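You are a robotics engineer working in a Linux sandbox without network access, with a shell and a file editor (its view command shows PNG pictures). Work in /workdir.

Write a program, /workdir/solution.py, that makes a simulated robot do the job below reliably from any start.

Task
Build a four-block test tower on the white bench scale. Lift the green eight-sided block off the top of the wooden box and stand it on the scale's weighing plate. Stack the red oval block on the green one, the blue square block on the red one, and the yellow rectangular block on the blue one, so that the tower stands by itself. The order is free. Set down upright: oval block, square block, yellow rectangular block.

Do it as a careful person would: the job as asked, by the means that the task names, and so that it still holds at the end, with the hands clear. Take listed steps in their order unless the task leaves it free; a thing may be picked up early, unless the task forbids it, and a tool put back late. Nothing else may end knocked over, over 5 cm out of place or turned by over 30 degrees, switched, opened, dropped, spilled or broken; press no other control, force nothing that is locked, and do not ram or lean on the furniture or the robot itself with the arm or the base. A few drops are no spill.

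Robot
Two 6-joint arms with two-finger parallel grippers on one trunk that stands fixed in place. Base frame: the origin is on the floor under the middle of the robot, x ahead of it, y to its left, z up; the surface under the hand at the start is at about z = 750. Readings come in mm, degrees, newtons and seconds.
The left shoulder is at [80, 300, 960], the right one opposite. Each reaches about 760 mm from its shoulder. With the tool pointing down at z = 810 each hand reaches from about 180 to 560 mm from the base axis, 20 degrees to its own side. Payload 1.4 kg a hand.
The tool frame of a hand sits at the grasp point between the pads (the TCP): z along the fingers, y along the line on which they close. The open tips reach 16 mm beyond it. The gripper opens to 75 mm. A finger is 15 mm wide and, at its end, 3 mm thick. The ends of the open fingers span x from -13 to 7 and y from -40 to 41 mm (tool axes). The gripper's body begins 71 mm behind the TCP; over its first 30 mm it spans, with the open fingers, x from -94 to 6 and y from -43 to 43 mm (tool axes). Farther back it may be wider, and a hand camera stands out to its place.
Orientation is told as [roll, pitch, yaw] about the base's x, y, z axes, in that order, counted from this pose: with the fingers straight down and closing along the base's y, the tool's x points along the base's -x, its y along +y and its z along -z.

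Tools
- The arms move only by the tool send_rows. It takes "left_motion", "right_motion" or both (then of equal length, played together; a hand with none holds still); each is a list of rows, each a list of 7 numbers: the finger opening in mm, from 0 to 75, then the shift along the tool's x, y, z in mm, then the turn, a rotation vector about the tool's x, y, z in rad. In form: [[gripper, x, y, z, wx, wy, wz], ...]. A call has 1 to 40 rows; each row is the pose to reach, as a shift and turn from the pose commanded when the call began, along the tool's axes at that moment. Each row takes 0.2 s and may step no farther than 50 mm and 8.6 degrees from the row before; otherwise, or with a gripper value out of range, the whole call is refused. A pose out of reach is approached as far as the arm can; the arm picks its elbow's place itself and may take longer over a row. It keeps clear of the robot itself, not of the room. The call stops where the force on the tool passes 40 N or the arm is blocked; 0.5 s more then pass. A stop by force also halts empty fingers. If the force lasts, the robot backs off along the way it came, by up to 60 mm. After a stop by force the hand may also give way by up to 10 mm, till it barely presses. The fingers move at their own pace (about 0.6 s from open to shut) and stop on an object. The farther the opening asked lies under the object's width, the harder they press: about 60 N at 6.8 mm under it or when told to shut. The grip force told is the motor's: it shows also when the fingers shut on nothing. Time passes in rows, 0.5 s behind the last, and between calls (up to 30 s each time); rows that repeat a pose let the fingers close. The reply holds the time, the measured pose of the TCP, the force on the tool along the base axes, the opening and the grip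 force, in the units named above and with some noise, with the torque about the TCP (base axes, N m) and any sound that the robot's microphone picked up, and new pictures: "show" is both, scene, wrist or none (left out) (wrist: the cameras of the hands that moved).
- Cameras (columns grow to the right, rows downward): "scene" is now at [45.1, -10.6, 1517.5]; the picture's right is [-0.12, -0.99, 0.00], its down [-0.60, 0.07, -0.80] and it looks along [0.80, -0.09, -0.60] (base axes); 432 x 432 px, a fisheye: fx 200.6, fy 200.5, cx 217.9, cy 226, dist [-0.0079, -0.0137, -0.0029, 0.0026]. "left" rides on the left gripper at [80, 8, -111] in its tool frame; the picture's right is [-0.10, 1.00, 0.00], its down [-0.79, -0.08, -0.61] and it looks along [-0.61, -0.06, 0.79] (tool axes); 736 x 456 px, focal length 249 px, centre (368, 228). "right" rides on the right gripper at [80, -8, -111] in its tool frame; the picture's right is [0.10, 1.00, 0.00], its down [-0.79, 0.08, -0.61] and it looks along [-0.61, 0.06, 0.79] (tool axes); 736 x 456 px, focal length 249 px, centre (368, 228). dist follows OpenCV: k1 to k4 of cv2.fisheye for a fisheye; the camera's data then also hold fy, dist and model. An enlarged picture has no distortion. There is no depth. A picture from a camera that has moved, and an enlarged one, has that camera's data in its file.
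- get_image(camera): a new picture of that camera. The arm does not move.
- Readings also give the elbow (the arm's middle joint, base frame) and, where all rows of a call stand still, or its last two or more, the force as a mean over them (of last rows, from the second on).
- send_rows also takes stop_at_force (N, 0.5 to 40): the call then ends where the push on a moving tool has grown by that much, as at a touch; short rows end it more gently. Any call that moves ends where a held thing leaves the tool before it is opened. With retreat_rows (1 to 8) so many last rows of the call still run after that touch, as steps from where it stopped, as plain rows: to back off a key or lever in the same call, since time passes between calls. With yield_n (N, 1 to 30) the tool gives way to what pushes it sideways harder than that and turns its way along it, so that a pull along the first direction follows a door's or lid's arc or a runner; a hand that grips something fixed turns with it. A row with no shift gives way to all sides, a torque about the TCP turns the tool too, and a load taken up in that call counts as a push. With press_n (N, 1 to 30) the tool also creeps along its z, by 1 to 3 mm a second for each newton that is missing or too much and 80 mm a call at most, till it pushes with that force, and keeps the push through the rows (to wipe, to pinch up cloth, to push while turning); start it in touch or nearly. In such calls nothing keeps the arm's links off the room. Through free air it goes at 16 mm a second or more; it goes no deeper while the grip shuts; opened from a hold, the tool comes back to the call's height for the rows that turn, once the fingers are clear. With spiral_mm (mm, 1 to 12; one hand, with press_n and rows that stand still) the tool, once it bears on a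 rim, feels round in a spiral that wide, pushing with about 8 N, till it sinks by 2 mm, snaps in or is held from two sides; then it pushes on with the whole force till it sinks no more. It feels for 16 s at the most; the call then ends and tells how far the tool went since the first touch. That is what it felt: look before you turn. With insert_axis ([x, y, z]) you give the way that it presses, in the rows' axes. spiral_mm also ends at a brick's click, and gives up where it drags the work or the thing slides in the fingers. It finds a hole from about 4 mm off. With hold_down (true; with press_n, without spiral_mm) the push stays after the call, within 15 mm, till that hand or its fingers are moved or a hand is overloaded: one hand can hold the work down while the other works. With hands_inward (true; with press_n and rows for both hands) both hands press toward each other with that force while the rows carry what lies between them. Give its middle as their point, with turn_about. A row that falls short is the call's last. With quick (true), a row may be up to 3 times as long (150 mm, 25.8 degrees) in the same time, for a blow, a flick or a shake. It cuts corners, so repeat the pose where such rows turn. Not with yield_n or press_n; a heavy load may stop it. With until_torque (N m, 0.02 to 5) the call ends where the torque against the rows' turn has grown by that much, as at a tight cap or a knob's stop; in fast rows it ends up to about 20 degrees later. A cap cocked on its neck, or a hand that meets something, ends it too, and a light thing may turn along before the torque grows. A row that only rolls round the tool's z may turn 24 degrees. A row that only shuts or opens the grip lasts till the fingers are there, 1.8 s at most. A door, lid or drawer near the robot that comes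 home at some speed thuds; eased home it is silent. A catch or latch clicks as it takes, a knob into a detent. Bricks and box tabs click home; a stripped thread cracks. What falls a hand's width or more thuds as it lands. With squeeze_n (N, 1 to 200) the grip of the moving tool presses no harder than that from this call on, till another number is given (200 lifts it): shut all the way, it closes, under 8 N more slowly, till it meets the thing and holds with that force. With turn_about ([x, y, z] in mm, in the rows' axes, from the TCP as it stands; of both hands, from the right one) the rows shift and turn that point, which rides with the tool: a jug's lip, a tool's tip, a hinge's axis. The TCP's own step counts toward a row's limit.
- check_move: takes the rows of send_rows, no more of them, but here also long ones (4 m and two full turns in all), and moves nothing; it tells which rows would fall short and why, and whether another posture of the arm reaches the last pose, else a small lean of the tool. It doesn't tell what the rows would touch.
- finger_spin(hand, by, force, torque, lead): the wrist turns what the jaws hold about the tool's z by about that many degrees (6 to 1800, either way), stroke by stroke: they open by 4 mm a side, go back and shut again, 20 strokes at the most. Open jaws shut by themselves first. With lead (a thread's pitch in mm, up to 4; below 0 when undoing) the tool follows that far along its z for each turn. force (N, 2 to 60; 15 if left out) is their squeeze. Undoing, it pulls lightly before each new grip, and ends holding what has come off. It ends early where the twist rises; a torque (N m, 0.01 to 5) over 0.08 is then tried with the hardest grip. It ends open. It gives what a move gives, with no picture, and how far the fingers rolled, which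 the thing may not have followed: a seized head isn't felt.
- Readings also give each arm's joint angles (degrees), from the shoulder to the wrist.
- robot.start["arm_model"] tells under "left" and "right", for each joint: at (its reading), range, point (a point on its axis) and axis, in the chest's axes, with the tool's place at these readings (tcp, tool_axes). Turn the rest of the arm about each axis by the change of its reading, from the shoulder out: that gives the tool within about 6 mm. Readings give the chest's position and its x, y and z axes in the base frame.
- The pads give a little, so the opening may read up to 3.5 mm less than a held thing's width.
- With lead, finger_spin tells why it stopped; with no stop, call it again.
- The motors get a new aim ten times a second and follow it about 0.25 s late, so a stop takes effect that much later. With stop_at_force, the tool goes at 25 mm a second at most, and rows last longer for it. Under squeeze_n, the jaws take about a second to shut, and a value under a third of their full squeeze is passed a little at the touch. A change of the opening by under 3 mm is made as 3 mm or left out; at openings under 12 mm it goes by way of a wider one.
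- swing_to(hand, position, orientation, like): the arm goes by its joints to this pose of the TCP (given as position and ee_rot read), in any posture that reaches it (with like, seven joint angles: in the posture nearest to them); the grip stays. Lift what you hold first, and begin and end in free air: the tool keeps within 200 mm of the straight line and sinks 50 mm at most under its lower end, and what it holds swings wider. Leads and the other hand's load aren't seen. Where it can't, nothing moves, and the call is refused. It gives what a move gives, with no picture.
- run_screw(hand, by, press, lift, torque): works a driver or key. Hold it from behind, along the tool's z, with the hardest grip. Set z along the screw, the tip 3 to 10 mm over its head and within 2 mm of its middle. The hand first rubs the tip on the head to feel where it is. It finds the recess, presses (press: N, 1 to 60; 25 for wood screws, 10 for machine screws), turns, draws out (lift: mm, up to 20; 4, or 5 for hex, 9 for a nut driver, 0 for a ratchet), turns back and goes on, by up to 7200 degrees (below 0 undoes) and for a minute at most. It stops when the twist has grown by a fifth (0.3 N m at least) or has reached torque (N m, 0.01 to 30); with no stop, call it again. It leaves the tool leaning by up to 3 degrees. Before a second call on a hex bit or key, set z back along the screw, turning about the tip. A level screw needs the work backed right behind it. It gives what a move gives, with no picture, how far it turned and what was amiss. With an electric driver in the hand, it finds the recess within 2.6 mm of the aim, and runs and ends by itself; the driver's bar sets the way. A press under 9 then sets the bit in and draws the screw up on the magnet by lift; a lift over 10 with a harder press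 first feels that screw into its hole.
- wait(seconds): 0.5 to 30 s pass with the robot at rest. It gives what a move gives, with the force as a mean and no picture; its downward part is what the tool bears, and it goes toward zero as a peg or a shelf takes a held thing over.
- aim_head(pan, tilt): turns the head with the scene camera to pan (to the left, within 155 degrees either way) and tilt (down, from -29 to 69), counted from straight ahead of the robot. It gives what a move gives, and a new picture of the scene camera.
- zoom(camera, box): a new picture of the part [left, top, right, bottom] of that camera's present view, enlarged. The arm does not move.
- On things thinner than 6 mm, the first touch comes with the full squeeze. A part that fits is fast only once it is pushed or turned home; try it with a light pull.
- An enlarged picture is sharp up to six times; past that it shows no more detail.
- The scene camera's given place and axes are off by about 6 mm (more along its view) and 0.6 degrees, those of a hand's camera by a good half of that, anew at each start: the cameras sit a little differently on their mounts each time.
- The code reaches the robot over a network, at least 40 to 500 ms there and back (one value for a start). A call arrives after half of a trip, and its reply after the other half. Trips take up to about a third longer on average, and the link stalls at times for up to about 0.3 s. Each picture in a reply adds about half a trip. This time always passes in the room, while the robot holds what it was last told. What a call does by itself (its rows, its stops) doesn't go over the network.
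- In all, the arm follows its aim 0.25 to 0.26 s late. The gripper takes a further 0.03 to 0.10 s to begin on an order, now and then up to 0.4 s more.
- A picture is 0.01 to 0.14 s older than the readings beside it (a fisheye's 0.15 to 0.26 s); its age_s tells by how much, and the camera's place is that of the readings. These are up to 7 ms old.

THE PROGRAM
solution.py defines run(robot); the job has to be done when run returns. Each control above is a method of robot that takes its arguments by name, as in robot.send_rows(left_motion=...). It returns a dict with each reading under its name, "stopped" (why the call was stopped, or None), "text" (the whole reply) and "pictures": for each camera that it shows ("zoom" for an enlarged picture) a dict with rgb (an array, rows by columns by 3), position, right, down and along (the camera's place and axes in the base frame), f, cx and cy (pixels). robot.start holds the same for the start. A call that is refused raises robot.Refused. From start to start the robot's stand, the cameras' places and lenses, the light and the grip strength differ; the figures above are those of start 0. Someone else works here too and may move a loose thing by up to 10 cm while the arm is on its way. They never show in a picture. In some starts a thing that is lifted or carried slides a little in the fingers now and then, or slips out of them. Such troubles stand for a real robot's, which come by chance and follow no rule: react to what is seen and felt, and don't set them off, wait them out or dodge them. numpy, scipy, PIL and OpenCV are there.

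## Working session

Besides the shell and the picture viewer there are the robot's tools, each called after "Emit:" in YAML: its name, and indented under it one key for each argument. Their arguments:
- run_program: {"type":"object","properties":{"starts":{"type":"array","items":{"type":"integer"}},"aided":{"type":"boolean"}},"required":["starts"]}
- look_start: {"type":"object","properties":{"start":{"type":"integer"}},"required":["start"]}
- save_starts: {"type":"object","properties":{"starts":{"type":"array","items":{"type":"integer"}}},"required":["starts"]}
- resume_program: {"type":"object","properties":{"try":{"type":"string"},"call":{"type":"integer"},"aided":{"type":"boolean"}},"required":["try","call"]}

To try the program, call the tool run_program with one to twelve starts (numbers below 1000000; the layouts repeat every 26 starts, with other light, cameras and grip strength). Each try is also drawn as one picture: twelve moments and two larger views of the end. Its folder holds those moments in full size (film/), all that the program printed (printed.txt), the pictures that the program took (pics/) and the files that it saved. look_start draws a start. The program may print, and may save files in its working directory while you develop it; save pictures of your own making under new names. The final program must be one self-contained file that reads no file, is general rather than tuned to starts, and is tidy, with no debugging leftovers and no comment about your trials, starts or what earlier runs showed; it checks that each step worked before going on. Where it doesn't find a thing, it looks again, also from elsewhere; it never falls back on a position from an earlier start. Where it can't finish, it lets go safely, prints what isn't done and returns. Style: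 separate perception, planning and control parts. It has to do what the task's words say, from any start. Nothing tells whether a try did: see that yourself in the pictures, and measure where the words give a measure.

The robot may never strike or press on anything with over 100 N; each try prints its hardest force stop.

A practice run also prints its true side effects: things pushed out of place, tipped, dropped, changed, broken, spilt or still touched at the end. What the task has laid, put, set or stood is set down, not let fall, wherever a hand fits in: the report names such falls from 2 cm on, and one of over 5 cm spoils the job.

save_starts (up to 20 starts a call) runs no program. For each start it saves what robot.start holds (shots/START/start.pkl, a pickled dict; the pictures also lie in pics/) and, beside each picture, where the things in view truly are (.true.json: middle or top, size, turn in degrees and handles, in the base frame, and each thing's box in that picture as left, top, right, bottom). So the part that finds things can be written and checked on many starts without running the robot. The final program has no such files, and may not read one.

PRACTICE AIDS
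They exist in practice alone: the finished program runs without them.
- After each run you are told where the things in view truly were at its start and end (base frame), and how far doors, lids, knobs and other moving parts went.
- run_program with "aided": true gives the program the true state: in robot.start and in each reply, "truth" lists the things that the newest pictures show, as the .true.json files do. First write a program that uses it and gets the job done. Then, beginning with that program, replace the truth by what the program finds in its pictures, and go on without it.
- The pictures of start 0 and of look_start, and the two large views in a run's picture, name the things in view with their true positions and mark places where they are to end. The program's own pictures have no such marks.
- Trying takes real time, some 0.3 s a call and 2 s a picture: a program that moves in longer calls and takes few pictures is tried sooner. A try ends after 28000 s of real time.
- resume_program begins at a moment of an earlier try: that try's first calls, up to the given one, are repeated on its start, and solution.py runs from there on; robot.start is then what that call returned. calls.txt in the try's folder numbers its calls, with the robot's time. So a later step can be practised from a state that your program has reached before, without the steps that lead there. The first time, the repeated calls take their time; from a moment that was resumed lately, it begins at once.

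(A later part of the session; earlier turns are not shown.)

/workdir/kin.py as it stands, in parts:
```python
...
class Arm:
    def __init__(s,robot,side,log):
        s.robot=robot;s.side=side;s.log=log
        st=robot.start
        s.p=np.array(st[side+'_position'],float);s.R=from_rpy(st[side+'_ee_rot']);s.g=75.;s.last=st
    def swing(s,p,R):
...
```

View /workdir/pics/m1.png

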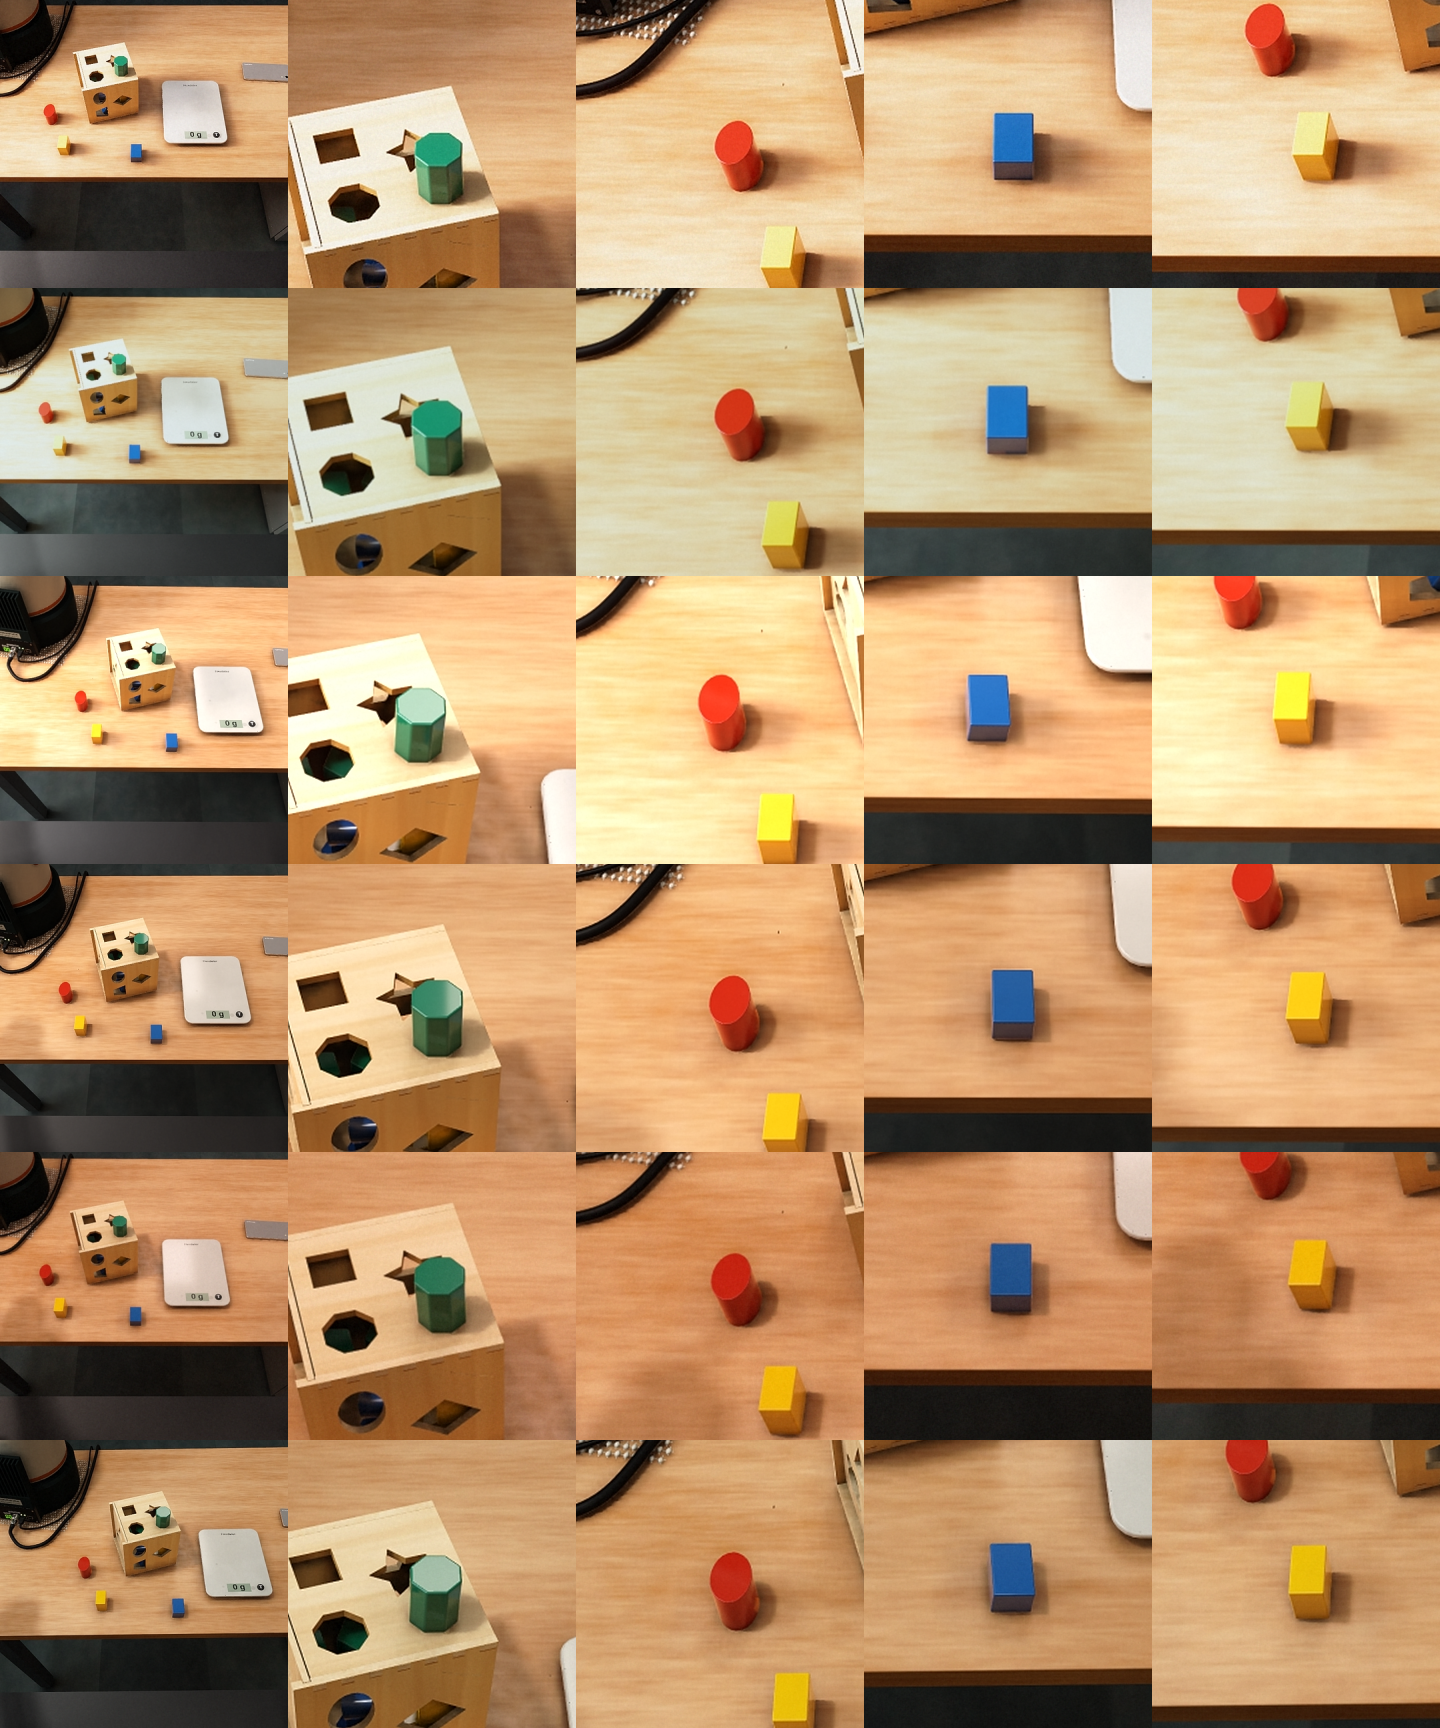

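View /workdir/pics/m2.png

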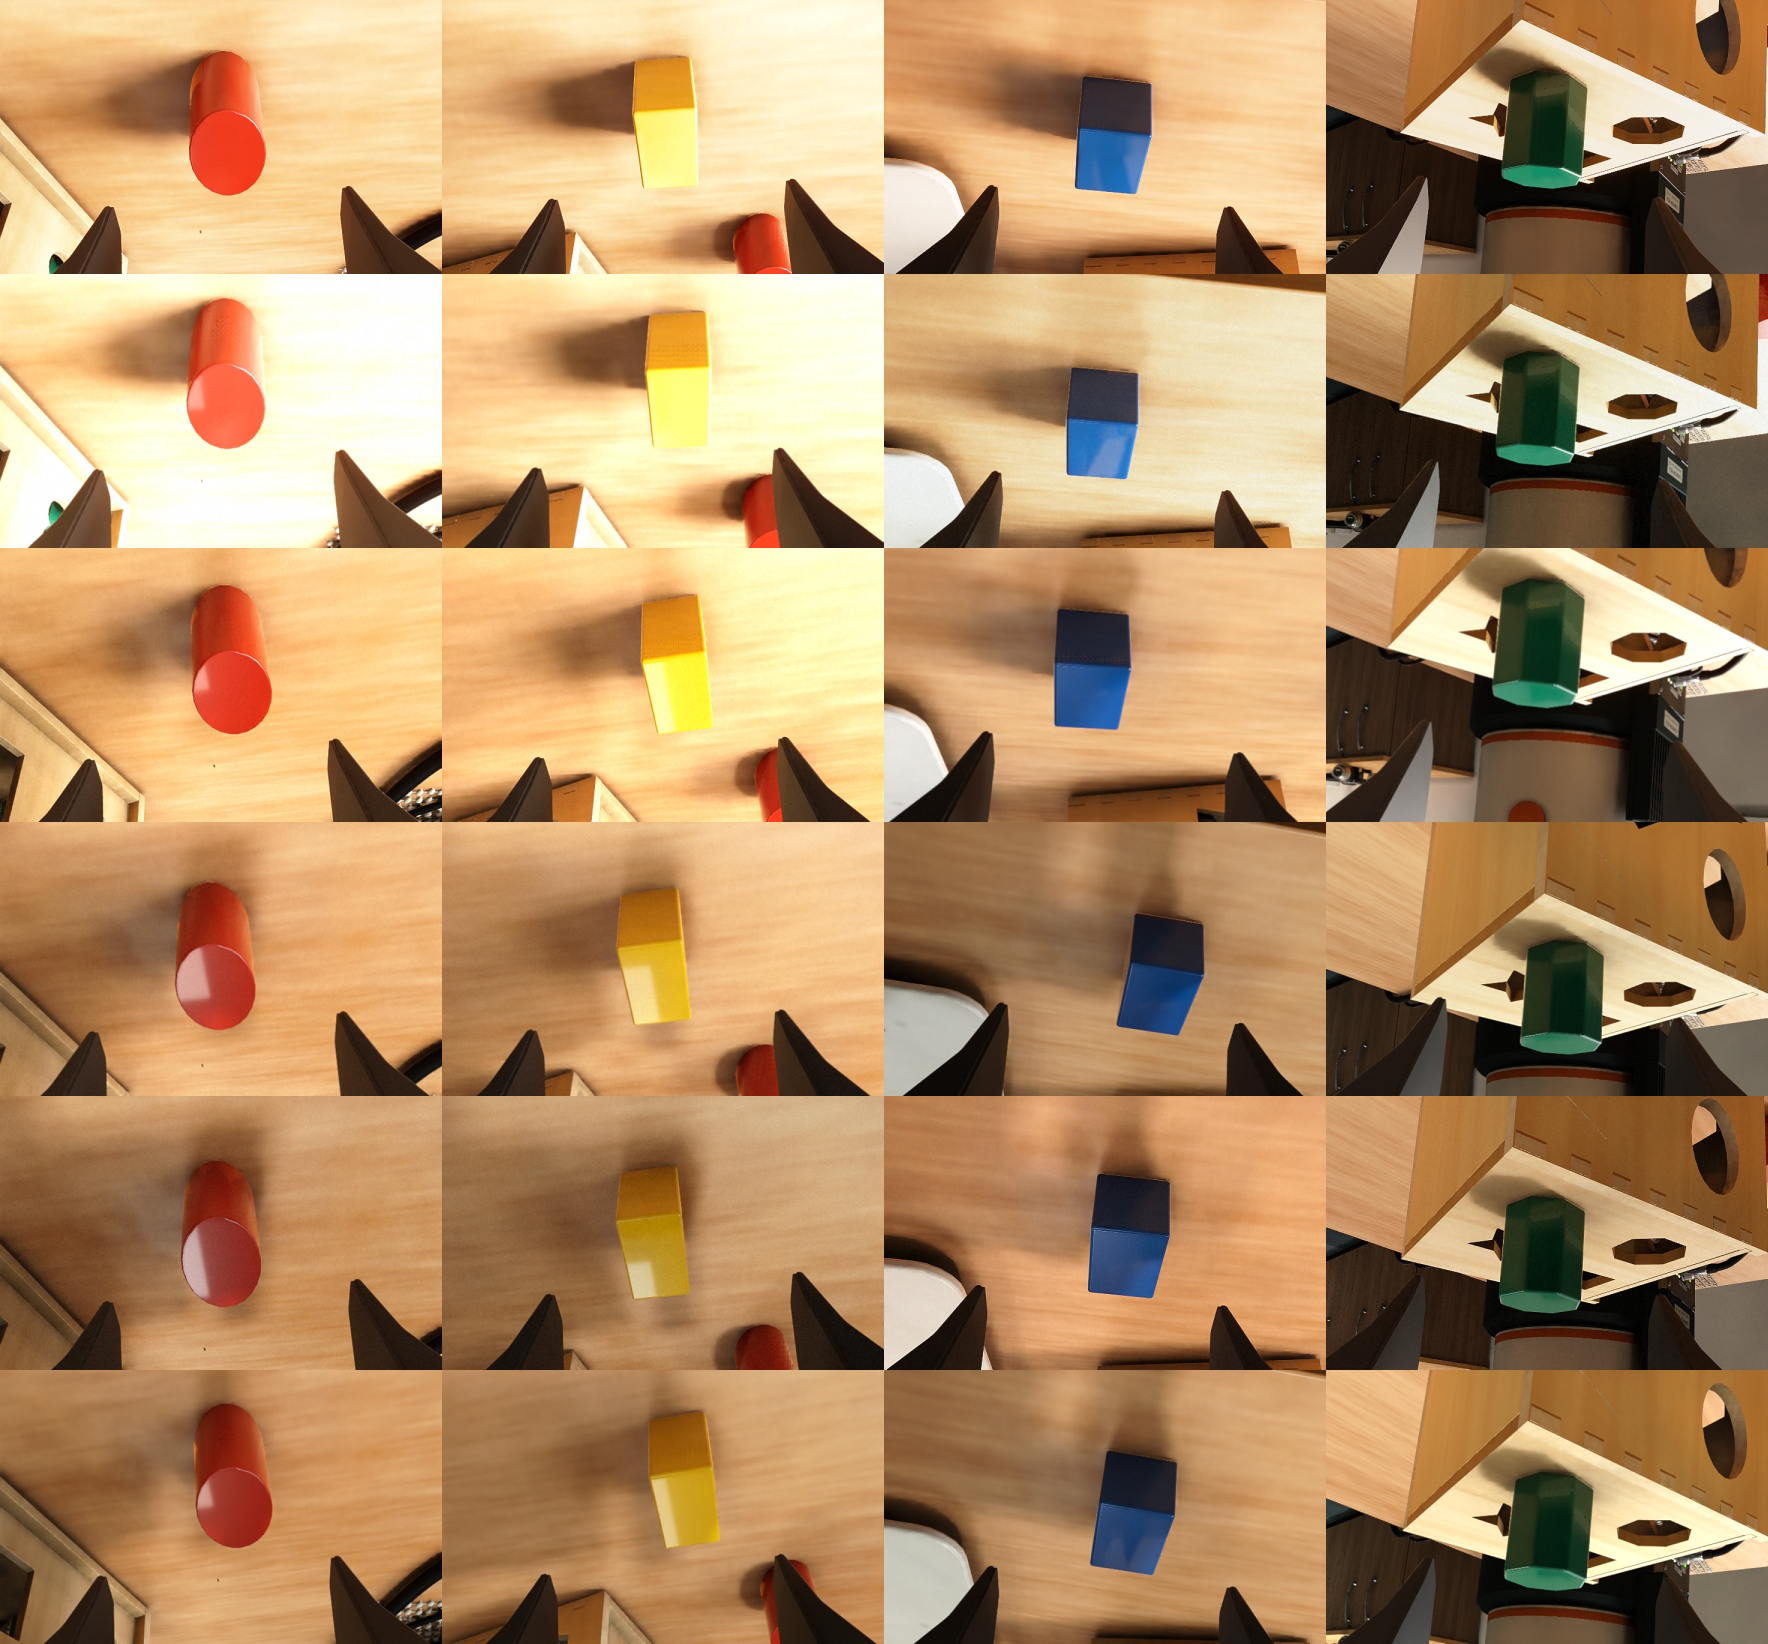

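```bash
mkdir -p /workdir/src; cd /workdir; cat > src/a_geometry.py <<'E'
"""Builds a four-block tower (green, red, blue, yellow) on the bench scale.

Parts: geometry, perception, planning, control, and the task that joins them.
Lengths are in mm, angles in radians unless a name or a call says degrees.
"""
from dataclasses import dataclass, field, replace

import cv2
import numpy as np
from scipy.spatial import ConvexHull
from scipy.spatial.transform import Rotation

# ======================================================================
# Geometry
# ======================================================================

DEG = np.pi / 180
UP = np.array([0.0, 0.0, 1.0])
FINGERS_DOWN = np.diag([-1.0, 1.0, -1.0])
TABLE_Z = 750.0


def turn(vector):
    """The rotation matrix of a rotation vector."""
    return cv2.Rodrigues(np.asarray(vector, float))[0]


def turn_vector(matrix):
    return Rotation.from_matrix(matrix).as_rotvec()


def yawed(angle):
    return turn(UP * angle)


def unit(vector):
    return vector / np.maximum(np.linalg.norm(vector, axis=-1, keepdims=True), 1e-9)


def turn_between(a, b):
    """The shortest rotation that takes direction a to direction b."""
    axis = np.cross(a, b)
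    return turn(unit(axis) * np.arctan2(np.linalg.norm(axis), a @ b))


def bearing(vector):
    return np.arctan2(vector[1], vector[0])


def level_distance(a, b):
    return float(np.hypot(a[0] - b[0], a[1] - b[1]))


def leaning(heading, lean):
    """Tool axes with a level closing line and the fingers leaning toward a heading."""
    return yawed(heading) @ turn([0, -lean, 0]) @ FINGERS_DOWN


@dataclass(frozen=True, eq=False)
class Pose:
    p: np.ndarray = field(default_factory=lambda: np.zeros(3))
    R: np.ndarray = field(default_factory=lambda: np.eye(3))

    def __matmul__(self, other):
        return Pose(self.p + self.R @ other.p, self.R @ other.R)

    def inverse(self):
        return Pose(-self.R.T @ self.p, self.R.T)

    def place(self, points):
        return points @ self.R.T + self.p

    def local(self, points):
        return (points - self.p) @ self.R

    def shifted(self, offset):
        return Pose(self.p + offset, self.R)

    def nudged(self, step):
        """Shifted by step[:3] and turned about its own origin by step[3:]."""
        return Pose(self.p + step[:3], turn(step[3:]) @ self.R)

    def beyond(self, other):
        """The step that nudges the other pose into this one."""
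        return np.r_[self.p - other.p, turn_vector(self.R @ other.R.T)]


class Solid:
    """A convex solid, bounded by planes."""

    def __init__(self, corners):
        self.corners = np.asarray(corners, float)
        planes = np.unique(ConvexHull(self.corners).equations.round(5), axis=0)
        self.normals, self.offsets = planes[:, :3], -planes[:, 3]

    def distance(self, points):
        """How far points lie outside (never overrated), negative inside."""
        return (points @ self.normals.T - self.offsets).max(axis=-1)

    def hides(self, eye, points, margin=0.0):
        """Which points the solid covers as seen from the eye."""
        slope = (points - eye) @ self.normals.T
        room = self.offsets + margin - self.normals @ eye
        reach = room / np.where(np.abs(slope) < 1e-9, 1e-9, slope)
        enter = np.where(slope < 0, reach, 0.0).max(axis=1)
        leave = np.where(slope < 0, 1.0, reach).min(axis=1)
        return enter < np.minimum(leave, 1.0)


class Prism(Solid):
    """An upright prism with rounded edges, and sample points along those edges."""

    def __init__(self, outline, height, rounding, spacing):
        outline = np.asarray(outline, float)
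        self.height, self.rounding = height, rounding
        super().__init__([[x, y, z] for x, y in outline for z in (-height / 2, height / 2)])
        along = unit(np.roll(outline, -1, axis=0) - outline)
        out = np.c_[along[:, 1], -along[:, 0], np.zeros(len(outline))]
        before = np.roll(out, 1, axis=0)
        mitre = (out + before) / (1 + (out * before).sum(axis=1, keepdims=True))
        core = np.c_[outline, np.zeros(len(outline))] - rounding * mitre
        rise = UP * (height / 2 - rounding)
        edges = []
        for k, corner in enumerate(core):
            following = core[(k + 1) % len(core)]
            edges += [(corner + rise, following + rise, out[k], UP),
                      (corner - rise, following - rise, out[k], -UP),
                      (corner - rise, corner + rise, out[k], before[k])]
        samples = []
        for start, end, face_a, face_b in edges:
            count = max(1, round(np.linalg.norm(end - start) / spacing))
            samples += [(start + (end - start) * (k + 0.5) / count, unit(end - start), face_a, face_b)
                        for k in range(count)]
        self.edge_points, self.edge_ways, self.face_a, self.face_b = map(np.array, zip(*samples))
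        self.sharp = (self.face_a * self.face_b).sum(axis=1) < 0.8

    def seen_edges(self, eye):
        """Points, directions, outward normals and an on-outline flag of the edges facing the eye."""
        sight = unit(eye - self.edge_points)
        a, b = (self.face_a * sight).sum(axis=1), (self.face_b * sight).sum(axis=1)
        outline = (a > 0) != (b > 0)
        keep = outline | (self.sharp & (np.minimum(a, b) > 0.15))
        middle = unit(self.face_a + self.face_b)
        side = unit(np.cross(self.edge_ways, sight))
        side *= np.where((side * middle).sum(axis=1, keepdims=True) < 0, -1, 1)
        points = self.edge_points + self.rounding * np.where(outline[:, None], side, middle)
        return points[keep], self.edge_ways[keep], side[keep], outline[keep]

    def depth(self, R):
        """How far the lowest corner lies under the middle in this orientation."""
        return -(self.corners @ R[2]).min()


def rectangle(length, width):
    return np.array([[1, -1], [1, 1], [-1, 1], [-1, -1]]) * [length / 2, width / 2]


def ellipse(length, width, corners):
    angles = (np.arange(corners) + 0.5) * 2 * np.pi / corners
    return np.c_[length * np.cos(angles), width * np.sin(angles)] / (2 * np.cos(np.pi / corners))


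def rounded_rectangle(length, width, radius):
    return np.array([centre + radius * np.array([np.cos(angle), np.sin(angle)])
                     for k, centre in enumerate(rectangle(length - 2 * radius, width - 2 * radius))
                     for angle in (k - 1 + np.linspace(0, 1, 5)) * np.pi / 2])


@dataclass(frozen=True, eq=False)
class Kind:
    """A sort of thing: its shape, its colour, and the side faces that fingers can hold."""
    name: str
    shape: Prism
    colour: str
    grip_faces: tuple = ()


def _around(count):
    return tuple(np.arange(count) * 2 * np.pi / count)


GREEN = Kind("green eight-sided block", Prism(ellipse(33, 33, 8), 40, 1.0, 2.5), "green", _around(8))
RED = Kind("red oval block", Prism(ellipse(45, 31, 48), 40, 1.0, 2.5), "red", (np.pi / 2, -np.pi / 2))
BLUE = Kind("blue square block", Prism(rectangle(28, 28), 40, 1.0, 2.5), "blue", _around(4))
YELLOW = Kind("yellow rectangular block", Prism(rectangle(38, 24), 40, 1.0, 2.5), "yellow", _around(4))
SCALE = Kind("bench scale", Prism(rounded_rectangle(220, 170, 18), 18, 2.0, 6.0), "white")
BOX = Kind("wooden box", Prism(rectangle(140, 142), 143, 0.5, 8.0), "wood")
TOWER = (GREEN, RED, BLUE, YELLOW)
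E
cat > src/b_perception.py <<'E'


# ======================================================================
# Perception
# ======================================================================

def colour_score(rgb, colour):
    """How well each pixel has the colour, from 0 to 1."""
    r, g, b = np.moveaxis(rgb, -1, 0)
    top = rgb.max(axis=-1) + 20.0
    if colour == "red":
        score = ((r - g) - 1.2 * np.abs(g - b)) / top / 0.45
    elif colour == "green":
        score = np.minimum((g - r) / 0.35, (g - b) / 0.12) / top
    elif colour == "blue":
        score = np.minimum((b - r) / 0.35, (b - g) / 0.2) / top
    elif colour == "yellow":
        score = np.minimum((2 * g - r - b) / 0.45, (r - 0.85 * g) / 0.1) / top
    elif colour == "white":
        score = np.minimum(1.3 - 3.5 * (top - 20 - rgb.min(axis=-1)) / top, (top - 90) / 50)
    else:
        score = np.zeros_like(r)
    return np.clip(score, 0, 1).astype(np.float32)


def sample(image, pixels):
    """The image read between its pixels; pixels has the shape (m, n, 2)."""
    return cv2.remap(image, pixels.astype(np.float32), None, cv2.INTER_LINEAR,
                     borderMode=cv2.BORDER_REPLICATE)


class View:
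    """A picture with its camera. The camera rides on a carrier whose true pose is in doubt."""

    def __init__(self, picture, carrier=None):
        self.rgb = cv2.GaussianBlur(np.asarray(picture["rgb"], np.float32), (0, 0), 0.9)
        axes = np.array([picture["right"], picture["down"], picture["along"]], float).T
        camera = Pose(np.array(picture["position"], float), Rotation.from_matrix(axes).as_matrix())
        self.carrier = camera if carrier is None else carrier
        self.mount = self.carrier.inverse() @ camera
        self.focal = np.array([picture["f"], picture.get("fy", picture["f"])], float)
        self.centre = np.array([picture["cx"], picture["cy"]], float) - 0.5
        self.fisheye = picture["dist"] if picture.get("model") == "fisheye" else None
        self.size = np.array(self.rgb.shape[1::-1])
        self.blinds = []
        self._scores = {}

    @property
    def camera(self):
        return self.carrier @ self.mount

    def score(self, colour):
        if colour not in self._scores:
            self._scores[colour] = colour_score(self.rgb, colour)
        return self._scores[colour]

    def project(self, points):
        local = self.camera.local(points)
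        flat = local[..., :2] / np.maximum(local[..., 2:], 1.0)
        if self.fisheye is not None:
            radius = np.maximum(np.linalg.norm(flat, axis=-1, keepdims=True), 1e-9)
            angle = np.arctan(radius)
            bend = 1 + sum(k * angle ** (2 * n + 2) for n, k in enumerate(self.fisheye))
            flat = flat * angle * bend / radius
        return flat * self.focal + self.centre

    def ray(self, pixel):
        return unit(self.camera.R @ np.r_[(np.asarray(pixel) - self.centre) / self.focal, 1.0])

    def at_height(self, pixel, z):
        ray, eye = self.ray(pixel), self.camera.p
        return eye + ray * (z - eye[2]) / min(ray[2], -1e-3)

    def holds(self, pixels, border=4):
        return ((pixels > border) & (pixels < self.size - 1 - border)).all(axis=-1)

    def pixels_per_mm(self, point):
        return self.focal[0] / max(self.camera.local(point)[2], 1.0)


@dataclass(eq=False)
class Body:
    """A thing to be fitted to a picture. A held one has its pose in the carrier's frame."""
    kind: Kind
    pose: Pose
    doubt: np.ndarray
    held: bool = False
    support: float = 0.0
    seen: float = 0.0

    def __post_init__(self):
        self.expected = self.pose

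    def in_room(self, view):
        return view.carrier @ self.pose if self.held else self.pose


def doubt(level, height, tilt_degrees, yaw_degrees):
    return np.array([level, level, height, tilt_degrees * DEG, tilt_degrees * DEG, yaw_degrees * DEG])


@dataclass
class Edges:
    """The unhidden edge samples of a body in a view."""
    points: np.ndarray
    pixels: np.ndarray
    normals: np.ndarray
    outline: np.ndarray
    share: float


def trace_edges(view, body, others=()):
    pose, eye = body.in_room(view), view.camera.p
    points, ways, sides, outline = body.kind.shape.seen_edges(pose.local(eye))
    points = pose.place(points)
    pixels = view.project(points)
    way = unit(view.project(points + 0.1 * ways @ pose.R.T) - pixels)
    normals = way[:, ::-1] * [1, -1]
    outward = view.project(points + 0.1 * sides @ pose.R.T) - pixels
    normals *= np.where((normals * outward).sum(axis=1, keepdims=True) < 0, -1, 1)
    keep = view.holds(pixels) & (view.camera.local(points)[:, 2] > 15)
    screens = [(other.kind.shape, other.in_room(view), 0.8) for other in others if other is not body]
    screens += [(solid, view.carrier, 0.0) for solid in view.blinds if not body.held]
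    lifted = points + 3.0 * unit(eye - points)
    for solid, where, margin in screens:
        keep &= ~solid.hides(where.local(eye), where.local(lifted), margin)
    return Edges(points[keep], pixels[keep], normals[keep], outline[keep], float(keep.mean()))


def edge_profiles(view, edges, colour, offsets):
    """Edge strength at offsets along each sample's normal; the own colour ending counts extra."""
    across = edges.normals[:, None, :]
    steps = np.r_[offsets[0] - 1, offsets, offsets[-1] + 1][None, :, None]
    spots = [edges.pixels[:, None, :] + steps * across + slide * across[..., ::-1] * [1, -1]
             for slide in (-2.0, 0.0, 2.0)]
    rgb = np.mean([sample(view.rgb, spot) for spot in spots], axis=0)
    own = np.mean([sample(view.score(colour), spot) for spot in spots], axis=0)
    contrast = np.linalg.norm(rgb[:, 2:] - rgb[:, :-2], axis=-1) / (rgb[:, 1:-1].max(axis=-1) + 40)
    fading = (own[:, :-2] - own[:, 2:]) * edges.outline[:, None]
    return contrast, fading


def find_edges(view, edges, colour, reach):
    """For each sample: how far along its normal the picture's edge lies, and how clear it is."""
    offsets = np.arange(-np.ceil(reach) - 1, np.ceil(reach) + 1.5)
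    contrast, fading = edge_profiles(view, edges, colour, offsets)
    strength = np.maximum(contrast + 0.25 * fading, 0)
    inner = strength[:, 1:-1]
    peaks = (inner >= strength[:, :-2]) & (inner > strength[:, 2:])
    merit = np.sqrt(inner) * peaks * np.exp(-0.5 * (offsets[1:-1] / reach) ** 2)
    rows, best = np.arange(len(merit)), merit.argmax(axis=1) + 1
    left, top, right = (strength[rows, best + k] for k in (-1, 0, 1))
    fraction = np.clip(0.5 * (right - left) / np.maximum(2 * top - left - right, 1e-6), -0.5, 0.5)
    return offsets[best] + fraction, np.clip(top / 0.08 - 0.2, 0, 1) * (merit.max(axis=1) > 0)


def fit(view, bodies, carrier_doubt=None, reaches=(3.0, 2.0, 1.2, 0.8, 0.6), expected=None):
    """Moves the bodies, and the camera's carrier if it is in doubt, onto the picture's edges.

    The edges are sought within each of the reaches (mm) in turn. Each body is left with the
    share of its edges that are in view (seen) and of those that were found (support).
    """
    expected = view.carrier if expected is None else expected
    doubts = [np.full(6, 1e-6) if carrier_doubt is None else carrier_doubt] + [b.doubt for b in bodies]
    stiffness = np.concatenate(doubts) ** -2.0
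    for reach in reaches:
        rows, gaps, clarity, widths = [], [], [], []
        for k, body in enumerate(bodies):
            edges = trace_edges(view, body, bodies)
            body.seen, body.support = edges.share, 0.0
            if len(edges.points) < 4:
                continue
            zoom = view.focal[0] / view.camera.local(edges.points)[:, 2]
            pixels = max(2.0, min(reach * np.median(zoom), 25.0))
            gap, clear = find_edges(view, edges, body.kind.colour, pixels)
            body.support = float(np.mean(clear * (np.abs(gap) < np.maximum(1.2, 0.5 * zoom))))
            noise = np.hypot(0.7 * zoom, 1.2)
            rows.append(_edge_slopes(view, body, edges, zoom, k, len(bodies)) / noise[:, None])
            gaps.append(gap / noise)
            clarity.append(clear * np.where(edges.outline, 1.0, 0.4))
            widths.append(0.35 * pixels / noise)
        if not rows:
            return
        rows, gaps, clarity, widths = map(np.concatenate, (rows, gaps, clarity, widths))
        strain = np.concatenate([view.carrier.beyond(expected)] + [b.pose.beyond(b.expected) for b in bodies])
        step = np.zeros(len(strain))
        for _ in range(5):
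            weighted = rows.T * (clarity / (1 + ((gaps - rows @ step) / widths) ** 2))
            step = np.linalg.solve(weighted @ rows + np.diag(stiffness), weighted @ gaps - stiffness * strain)
        view.carrier = view.carrier.nudged(step[:6])
        for body, part in zip(bodies, step[6:].reshape(-1, 6)):
            body.pose = body.pose.nudged(part)


def _edge_slopes(view, body, edges, zoom, index, count):
    """How each sample moves along its normal (pixels) with the carrier's and the bodies' poses."""
    flat = (edges.pixels - view.centre) / view.focal
    pull = np.c_[edges.normals, -(edges.normals * flat).sum(axis=1)] * zoom[:, None] @ view.camera.R.T
    twist = np.cross(edges.points - body.in_room(view).p, pull)
    rows = np.zeros((len(pull), 6 + 6 * count))
    if body.held:
        pull, twist = pull @ view.carrier.R, twist @ view.carrier.R
    else:
        rows[:, :6] = -np.c_[pull, np.cross(edges.points - view.carrier.p, pull)]
    rows[:, 6 + 6 * index:12 + 6 * index] = np.c_[pull, twist]
    return rows


def match_outline(view, body, others=(), reach=25.0, sizes=(0.92, 0.96, 1.0, 1.04, 1.08)):
    """Slides the body's picture over the view, within reach (mm) and at several sizes.

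    Gives the best score and the shift of the body in the room that goes with it.
    """
    edges = trace_edges(view, body, others)
    if edges.outline.sum() < 8:
        return -1.0, np.zeros(3)
    centre = body.in_room(view).p
    zoom, middle = view.pixels_per_mm(centre), view.project(centre)
    grain = max(1.0, zoom * (0.8 if body.kind in TOWER else 2.5))
    maps = _coarse_maps(view, body.kind.colour, grain)
    thin = slice(None, None, max(1, len(edges.points) // 90))
    pixels, normals, outline = edges.pixels[thin], edges.normals[thin], edges.outline[thin]
    way = np.round(np.arctan2(normals[:, 1], normals[:, 0]) / np.pi * 8).astype(int) % 8
    span = int(np.clip(reach * zoom / grain, 1, 70))
    best = (-1.0, None, None)
    for size in sizes:
        spots = (middle + (pixels - middle) * size + 0.5) / grain - 0.5
        total = _sum_patches(maps, way, spots, span) / len(spots)
        rim, out = spots[outline], normals[outline]
        plain = np.full(len(rim), 8)
        total += 0.7 * (_sum_patches(maps, plain, rim - 3 * out, span)
                        - _sum_patches(maps, plain, rim + 3 * out, span)) / max(1, len(rim))
        row, column = np.unravel_index(total.argmax(), total.shape)
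        if total[row, column] > best[0]:
            best = (float(total[row, column]), middle + (np.array([column, row]) - span) * grain, size)
    score, pixel, size = best
    depth = view.camera.local(centre)[2] / size
    return score, view.camera.place(np.r_[(pixel - view.centre) / view.focal, 1.0] * depth) - centre


MAP_BORDER = 90


def _coarse_maps(view, colour, grain):
    """Shrunken maps of edge strength in eight directions, and of the colour."""
    def shrink(image):
        return cv2.resize(image, None, fx=1 / grain, fy=1 / grain, interpolation=cv2.INTER_AREA)
    rgb = shrink(view.rgb)
    level = 8 * (rgb.max(axis=-1) + 40)
    dx, dy = cv2.Sobel(rgb, cv2.CV_32F, 1, 0), cv2.Sobel(rgb, cv2.CV_32F, 0, 1)
    whole = np.sqrt((dx ** 2 + dy ** 2).sum(axis=-1)) / level
    maps = []
    for angle in np.arange(8) * np.pi / 8:
        part = np.linalg.norm(dx * np.float32(np.cos(angle)) + dy * np.float32(np.sin(angle)), axis=-1) / level
        maps.append(cv2.GaussianBlur((part / (whole + 1e-4)) ** 4 * whole / (whole + 0.04), (0, 0), 0.8))
    maps.append(shrink(view.score(colour)))
    return np.pad(np.array(maps), ((0, 0), (MAP_BORDER, MAP_BORDER), (MAP_BORDER, MAP_BORDER)))


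def _sum_patches(maps, layers, spots, span):
    total = np.zeros((2 * span + 1, 2 * span + 1), np.float32)
    corners = np.clip(np.round(spots).astype(int) + MAP_BORDER - span, 0,
                      np.array(maps.shape[:0:-1]) - 2 * span - 1)
    for layer, (x, y) in zip(layers, corners):
        total += maps[layer, y:y + 2 * span + 1, x:x + 2 * span + 1]
    return total
E
cat > dv.py <<'E'
import glob,pickle,sys,time,json,types
_src=''.join(open(f).read() for f in sorted(glob.glob('/workdir/src/[a-y]_*.py')))
S=types.ModuleType('S');sys.modules['S']=S
exec(compile(_src,'SRC','exec'),S.__dict__)
globals().update({k:v for k,v in S.__dict__.items() if not k.startswith('__')})
np.set_printoptions(suppress=True,linewidth=220,precision=2)
NAMES={'octagon block':GREEN,'oval block':RED,'square block':BLUE,'rectangle block':YELLOW,'bench scale':SCALE,'shape sorter box':BOX}
def rpy(a): return Rotation.from_euler('xyz',a,degrees=True).as_matrix()@FINGERS_DOWN
def true_pose(t):
    R=yawed((t['yaw']+90)*DEG)
    if t['tilt']>45: R=R@turn([0,np.pi/2,0])
    return Pose(np.array(t['centre'],float),R)
def truths(s):
    th={}
    for c in ['scene','left','right']:
        for t in json.load(open(f'/workdir/shots/{s%26}/pics/000_{c}.true.json'))['things']:
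            if t['name'] in NAMES: th[NAMES[t['name']]]=true_pose(t)
    return th
def draw(view,bodies,k=1,crop=None):
    im=cv2.resize(view.rgb.astype(np.uint8),None,fx=k,fy=k,interpolation=cv2.INTER_CUBIC)[:,:,::-1].copy()
    for b in bodies:
        e=trace_edges(view,b,bodies)
        for p,o in zip(e.pixels,e.outline):
            cv2.circle(im,tuple(int(round(x)) for x in ((p+.5)*k-.5)),1,(255,0,255) if o else (255,255,0),-1)
    return im
def tile(ims,cols,out):
    h=max(i.shape[0] for i in ims);w=max(i.shape[1] for i in ims)
    M=np.zeros((((len(ims)+cols-1)//cols)*h,cols*w,3),np.uint8)
    for k,i in enumerate(ims): M[(k//cols)*h:(k//cols)*h+i.shape[0],(k%cols)*w:(k%cols)*w+i.shape[1]]=i
    cv2.imwrite(out,M)
E
cat > t1.py <<'E'
from dv import *
K={'oval':RED,'rectangle':YELLOW,'square':BLUE,'octagon':GREEN}
ims=[]
for s in [0,1,2,3,5,6]:
    l=pickle.load(open(f'runs/004_start{s}/log.pkl','rb'));T=truths(s)
    for i,e in enumerate(l):
        if e[0].startswith('z ') and e[0][2:] in K:
            k=K[e[0][2:]];side=e[1];r=l[i-1][4]
            tool=Pose(np.array(r[side+'_position']),rpy(r[side+'_ee_rot']))
            t0=time.time()
            v=View(e[4]['pictures']['zoom'],tool)
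            b=Body(k,T[k],doubt(.1,.1,.1,.1))
            sc,d=match_outline(v,b)
            v.carrier=v.carrier.shifted(-d)
            fit(v,[b],doubt(15,15,4,4),expected=tool,reaches=(3,3,2,2,1.2,.8,.6,.6))
            dd=v.carrier.beyond(tool)
            print(s,side,e[0],'%.2f %.2f'%(sc,b.support),dd[:3],dd[3:]/DEG,'%.2f'%(time.time()-t0))
            u=v.project(b.pose.p).astype(int)
            ims.append(draw(v,[b])[max(0,u[1]-140):u[1]+140,u[0]-110:u[0]+110])
tile(ims,8,'pics/m1.png')
E
python3 t1.py
```

```text
0 left z oval 1.14 0.91 [-3.45 -2.58  3.52] [ 0.21 -1.35  1.43] 0.09
0 left z rectangle 0.92 0.87 [-3.41 -1.32  7.66] [ 0.38 -0.8   1.89] 0.07
0 right z square 1.18 1.00 [-6.27 -2.48  0.35] [-0.48  0.61  0.96] 0.07
0 right z octagon 1.08 0.94 [-4.32 -5.44 -0.62] [-1.38  0.19  3.21] 0.07
1 left z oval 1.01 0.87 [ 0.64 -0.22  7.82] [-2.32 -4.21  1.41] 0.08
1 left z rectangle 0.85 0.88 [ 1.25 -3.67  7.13] [-2.79 -3.3   1.19] 0.07
1 right z square 1.27 1.00 [-14.08   0.32  -1.18] [0.49 0.76 0.24] 0.07
1 right z octagon 1.19 0.93 [-9.82 -7.62 -1.87] [-0.66  0.24  2.89] 0.07
2 left z oval 1.12 0.85 [-1.07 -4.68  1.94] [ 1.   -3.85 -1.82] 0.07
2 left z rectangle 0.84 0.99 [ 0.03 -6.21  0.87] [ 0.25 -2.75 -2.79] 0.07
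2 right z square 1.36 1.00 [-2.32  3.76  1.15] [ 2.28 -0.4   1.17] 0.05
2 right z octagon 1.17 0.95 [-0.7   3.05  7.6 ] [ 0.23 -1.22  4.37] 0.05
3 left z oval 1.17 0.96 [-1.62  3.19 -3.71] [ 0.19 -0.68 -1.25] 0.07
3 left z rectangle 0.91 1.00 [-0.44  3.66 -2.27] [ 0.01  0.55 -1.23] 0.06
3 right z square 0.99 0.86 [ -2.52 -17.54  -3.79] [-5.68  4.14  0.31] 0.05
3 right z octagon 1.13 0.77 [ -0.49 -13.48 -13.07] [-3.99  4.59  0.85] 0.06
5 left z oval 1.07 0.95 [-0.68  0.8  -3.63] [ 0.3   1.86 -0.89] 0.05
5 left z rectangle 0.85 1.00 [ 1.31  3.43 -1.09] [ 0.52  2.74 -0.87] 0.07
5 right z square 1.30 1.00 [ 0.08 -8.46 -6.02] [-0.34  1.49  0.85] 0.07
5 right z octagon 1.21 0.91 [ -4.14  -4.23 -10.37] [-2.79  2.97  1.84] 0.07
6 left z oval 1.14 0.93 [-4.17 -6.19  8.79] [ 1.24 -4.43 -2.69] 0.07
6 left z rectangle 0.83 0.91 [-6.56 -8.93 10.42] [ 0.23 -4.62 -4.25] 0.07
6 right z square 1.14 1.00 [-3.35 -8.35 -4.18] [-3.61  1.47  2.  ] 0.06
6 right z octagon 1.14 0.85 [ -0.82  -4.81 -11.24] [-4.65  2.07  2.83] 0.07
```

View /workdir/pics/m1.png

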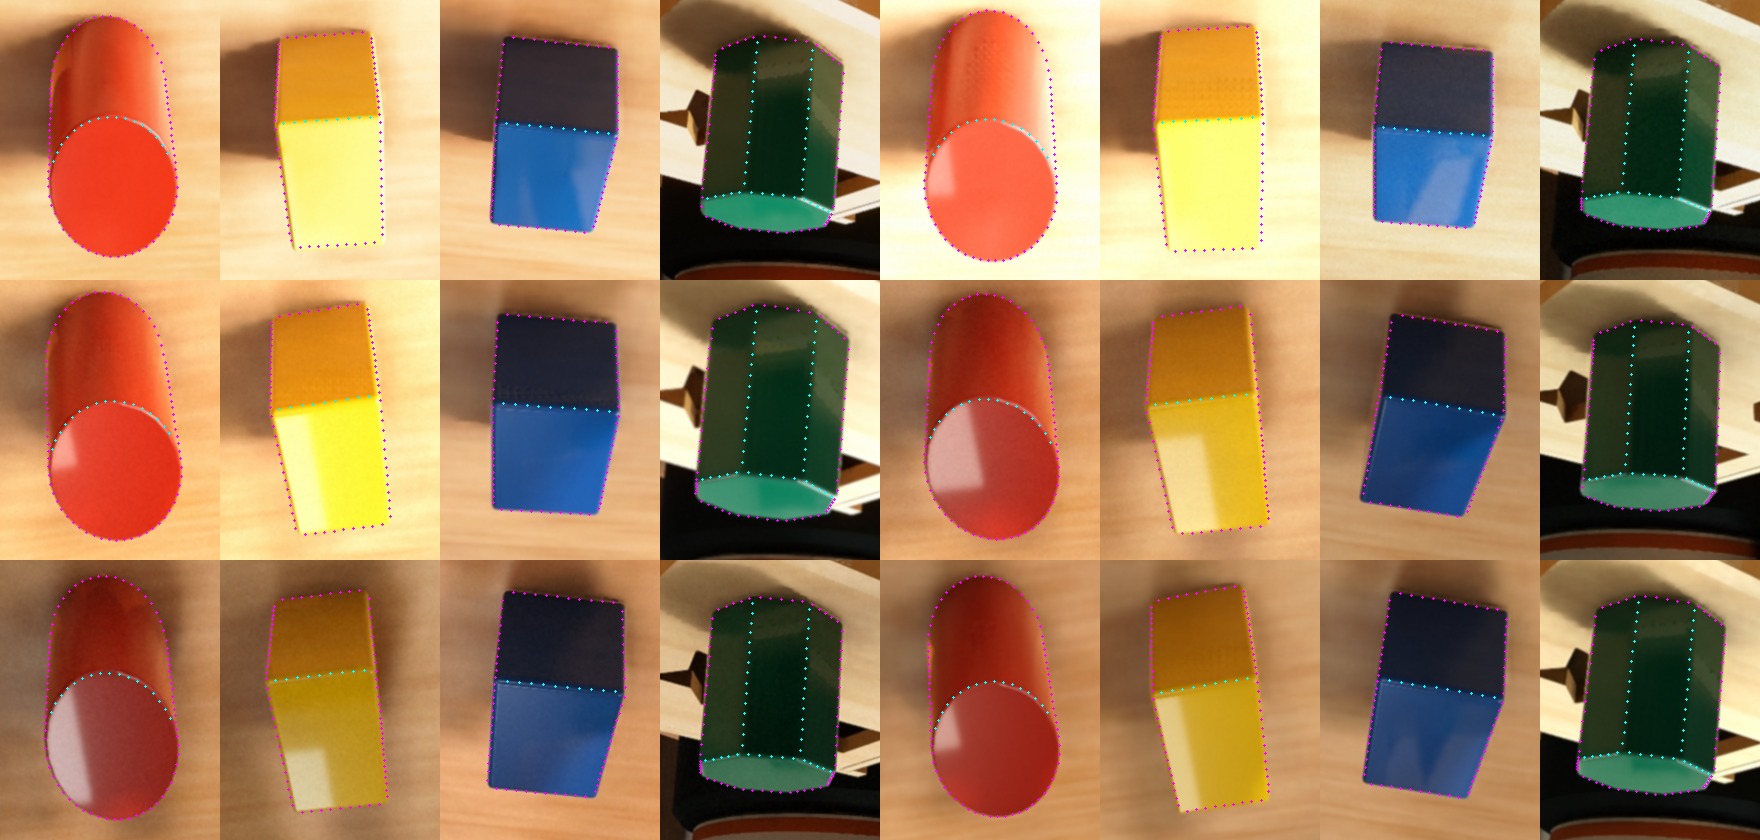

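```bash
cd /workdir; cat > t2.py <<'E'
from dv import *
K={'oval':RED,'rectangle':YELLOW,'square':BLUE,'octagon':GREEN}
ims=[]
for s in [0,3]:
    l=pickle.load(open(f'runs/004_start{s}/log.pkl','rb'));T=truths(s)
    for i,e in enumerate(l):
        if e[0] in ('pan45','pan30','square'):
            side=e[1];r=e[4]
            tool=Pose(np.array(r[side+'_position']),rpy(r[side+'_ee_rot']))
            v=View(r['pictures'][side],tool)
            bs=[Body(k,T[k],doubt(.1,.1,.1,.1)) for k in [SCALE,BOX,*TOWER]]
            b=bs[4] if e[0]=='square' else bs[0]
            sc,d=match_outline(v,b)
            v.carrier=v.carrier.shifted(-d)
            if e[0]=='square': fit(v,[b],doubt(15,15,4,4),expected=tool)
            fit(v,bs,doubt(15,15,4,4),expected=tool,reaches=(15,15,10,8,5,3,2,2,1.2,.8,.6,.6))
            dd=v.carrier.beyond(tool)
            print(s,side,e[0],'%.2f'%sc,np.array([b.support for b in bs]),dd[:3],dd[3:]/DEG)
            ims.append(draw(v,bs,1.25)[:400])
tile(ims,2,'pics/m1.png')
E
python3 t2.py
```

```text
0 right square 1.19 [0.59 0.5  0.12 0.66 0.98 0.9 ] [-5.47 -2.37 -1.3 ] [-0.6  -0.23  1.11]
0 right pan45 1.25 [0.97 0.63 0.68 0.97 0.   0.  ] [-6.86 -3.23  0.88] [-0.35 -0.44  0.93]
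0 right pan30 1.39 [1.   0.63 0.69 0.8  0.   0.  ] [-4.65 -1.62  1.55] [-0.2  -0.09  1.19]
3 right square 1.04 [0.55 0.37 0.2  0.69 0.69 0.84] [  0.12 -19.55  -5.48] [-3.76  4.36  2.15]
3 right pan45 1.24 [1.   0.6  0.83 0.23 0.   0.  ] [ -3.01  -7.92 -13.41] [-1.27  4.36  1.82]
3 right pan30 1.41 [1.   0.52 0.82 0.93 0.   0.  ] [-2.42 -9.17 -8.4 ] [-0.92  4.97  2.09]
```

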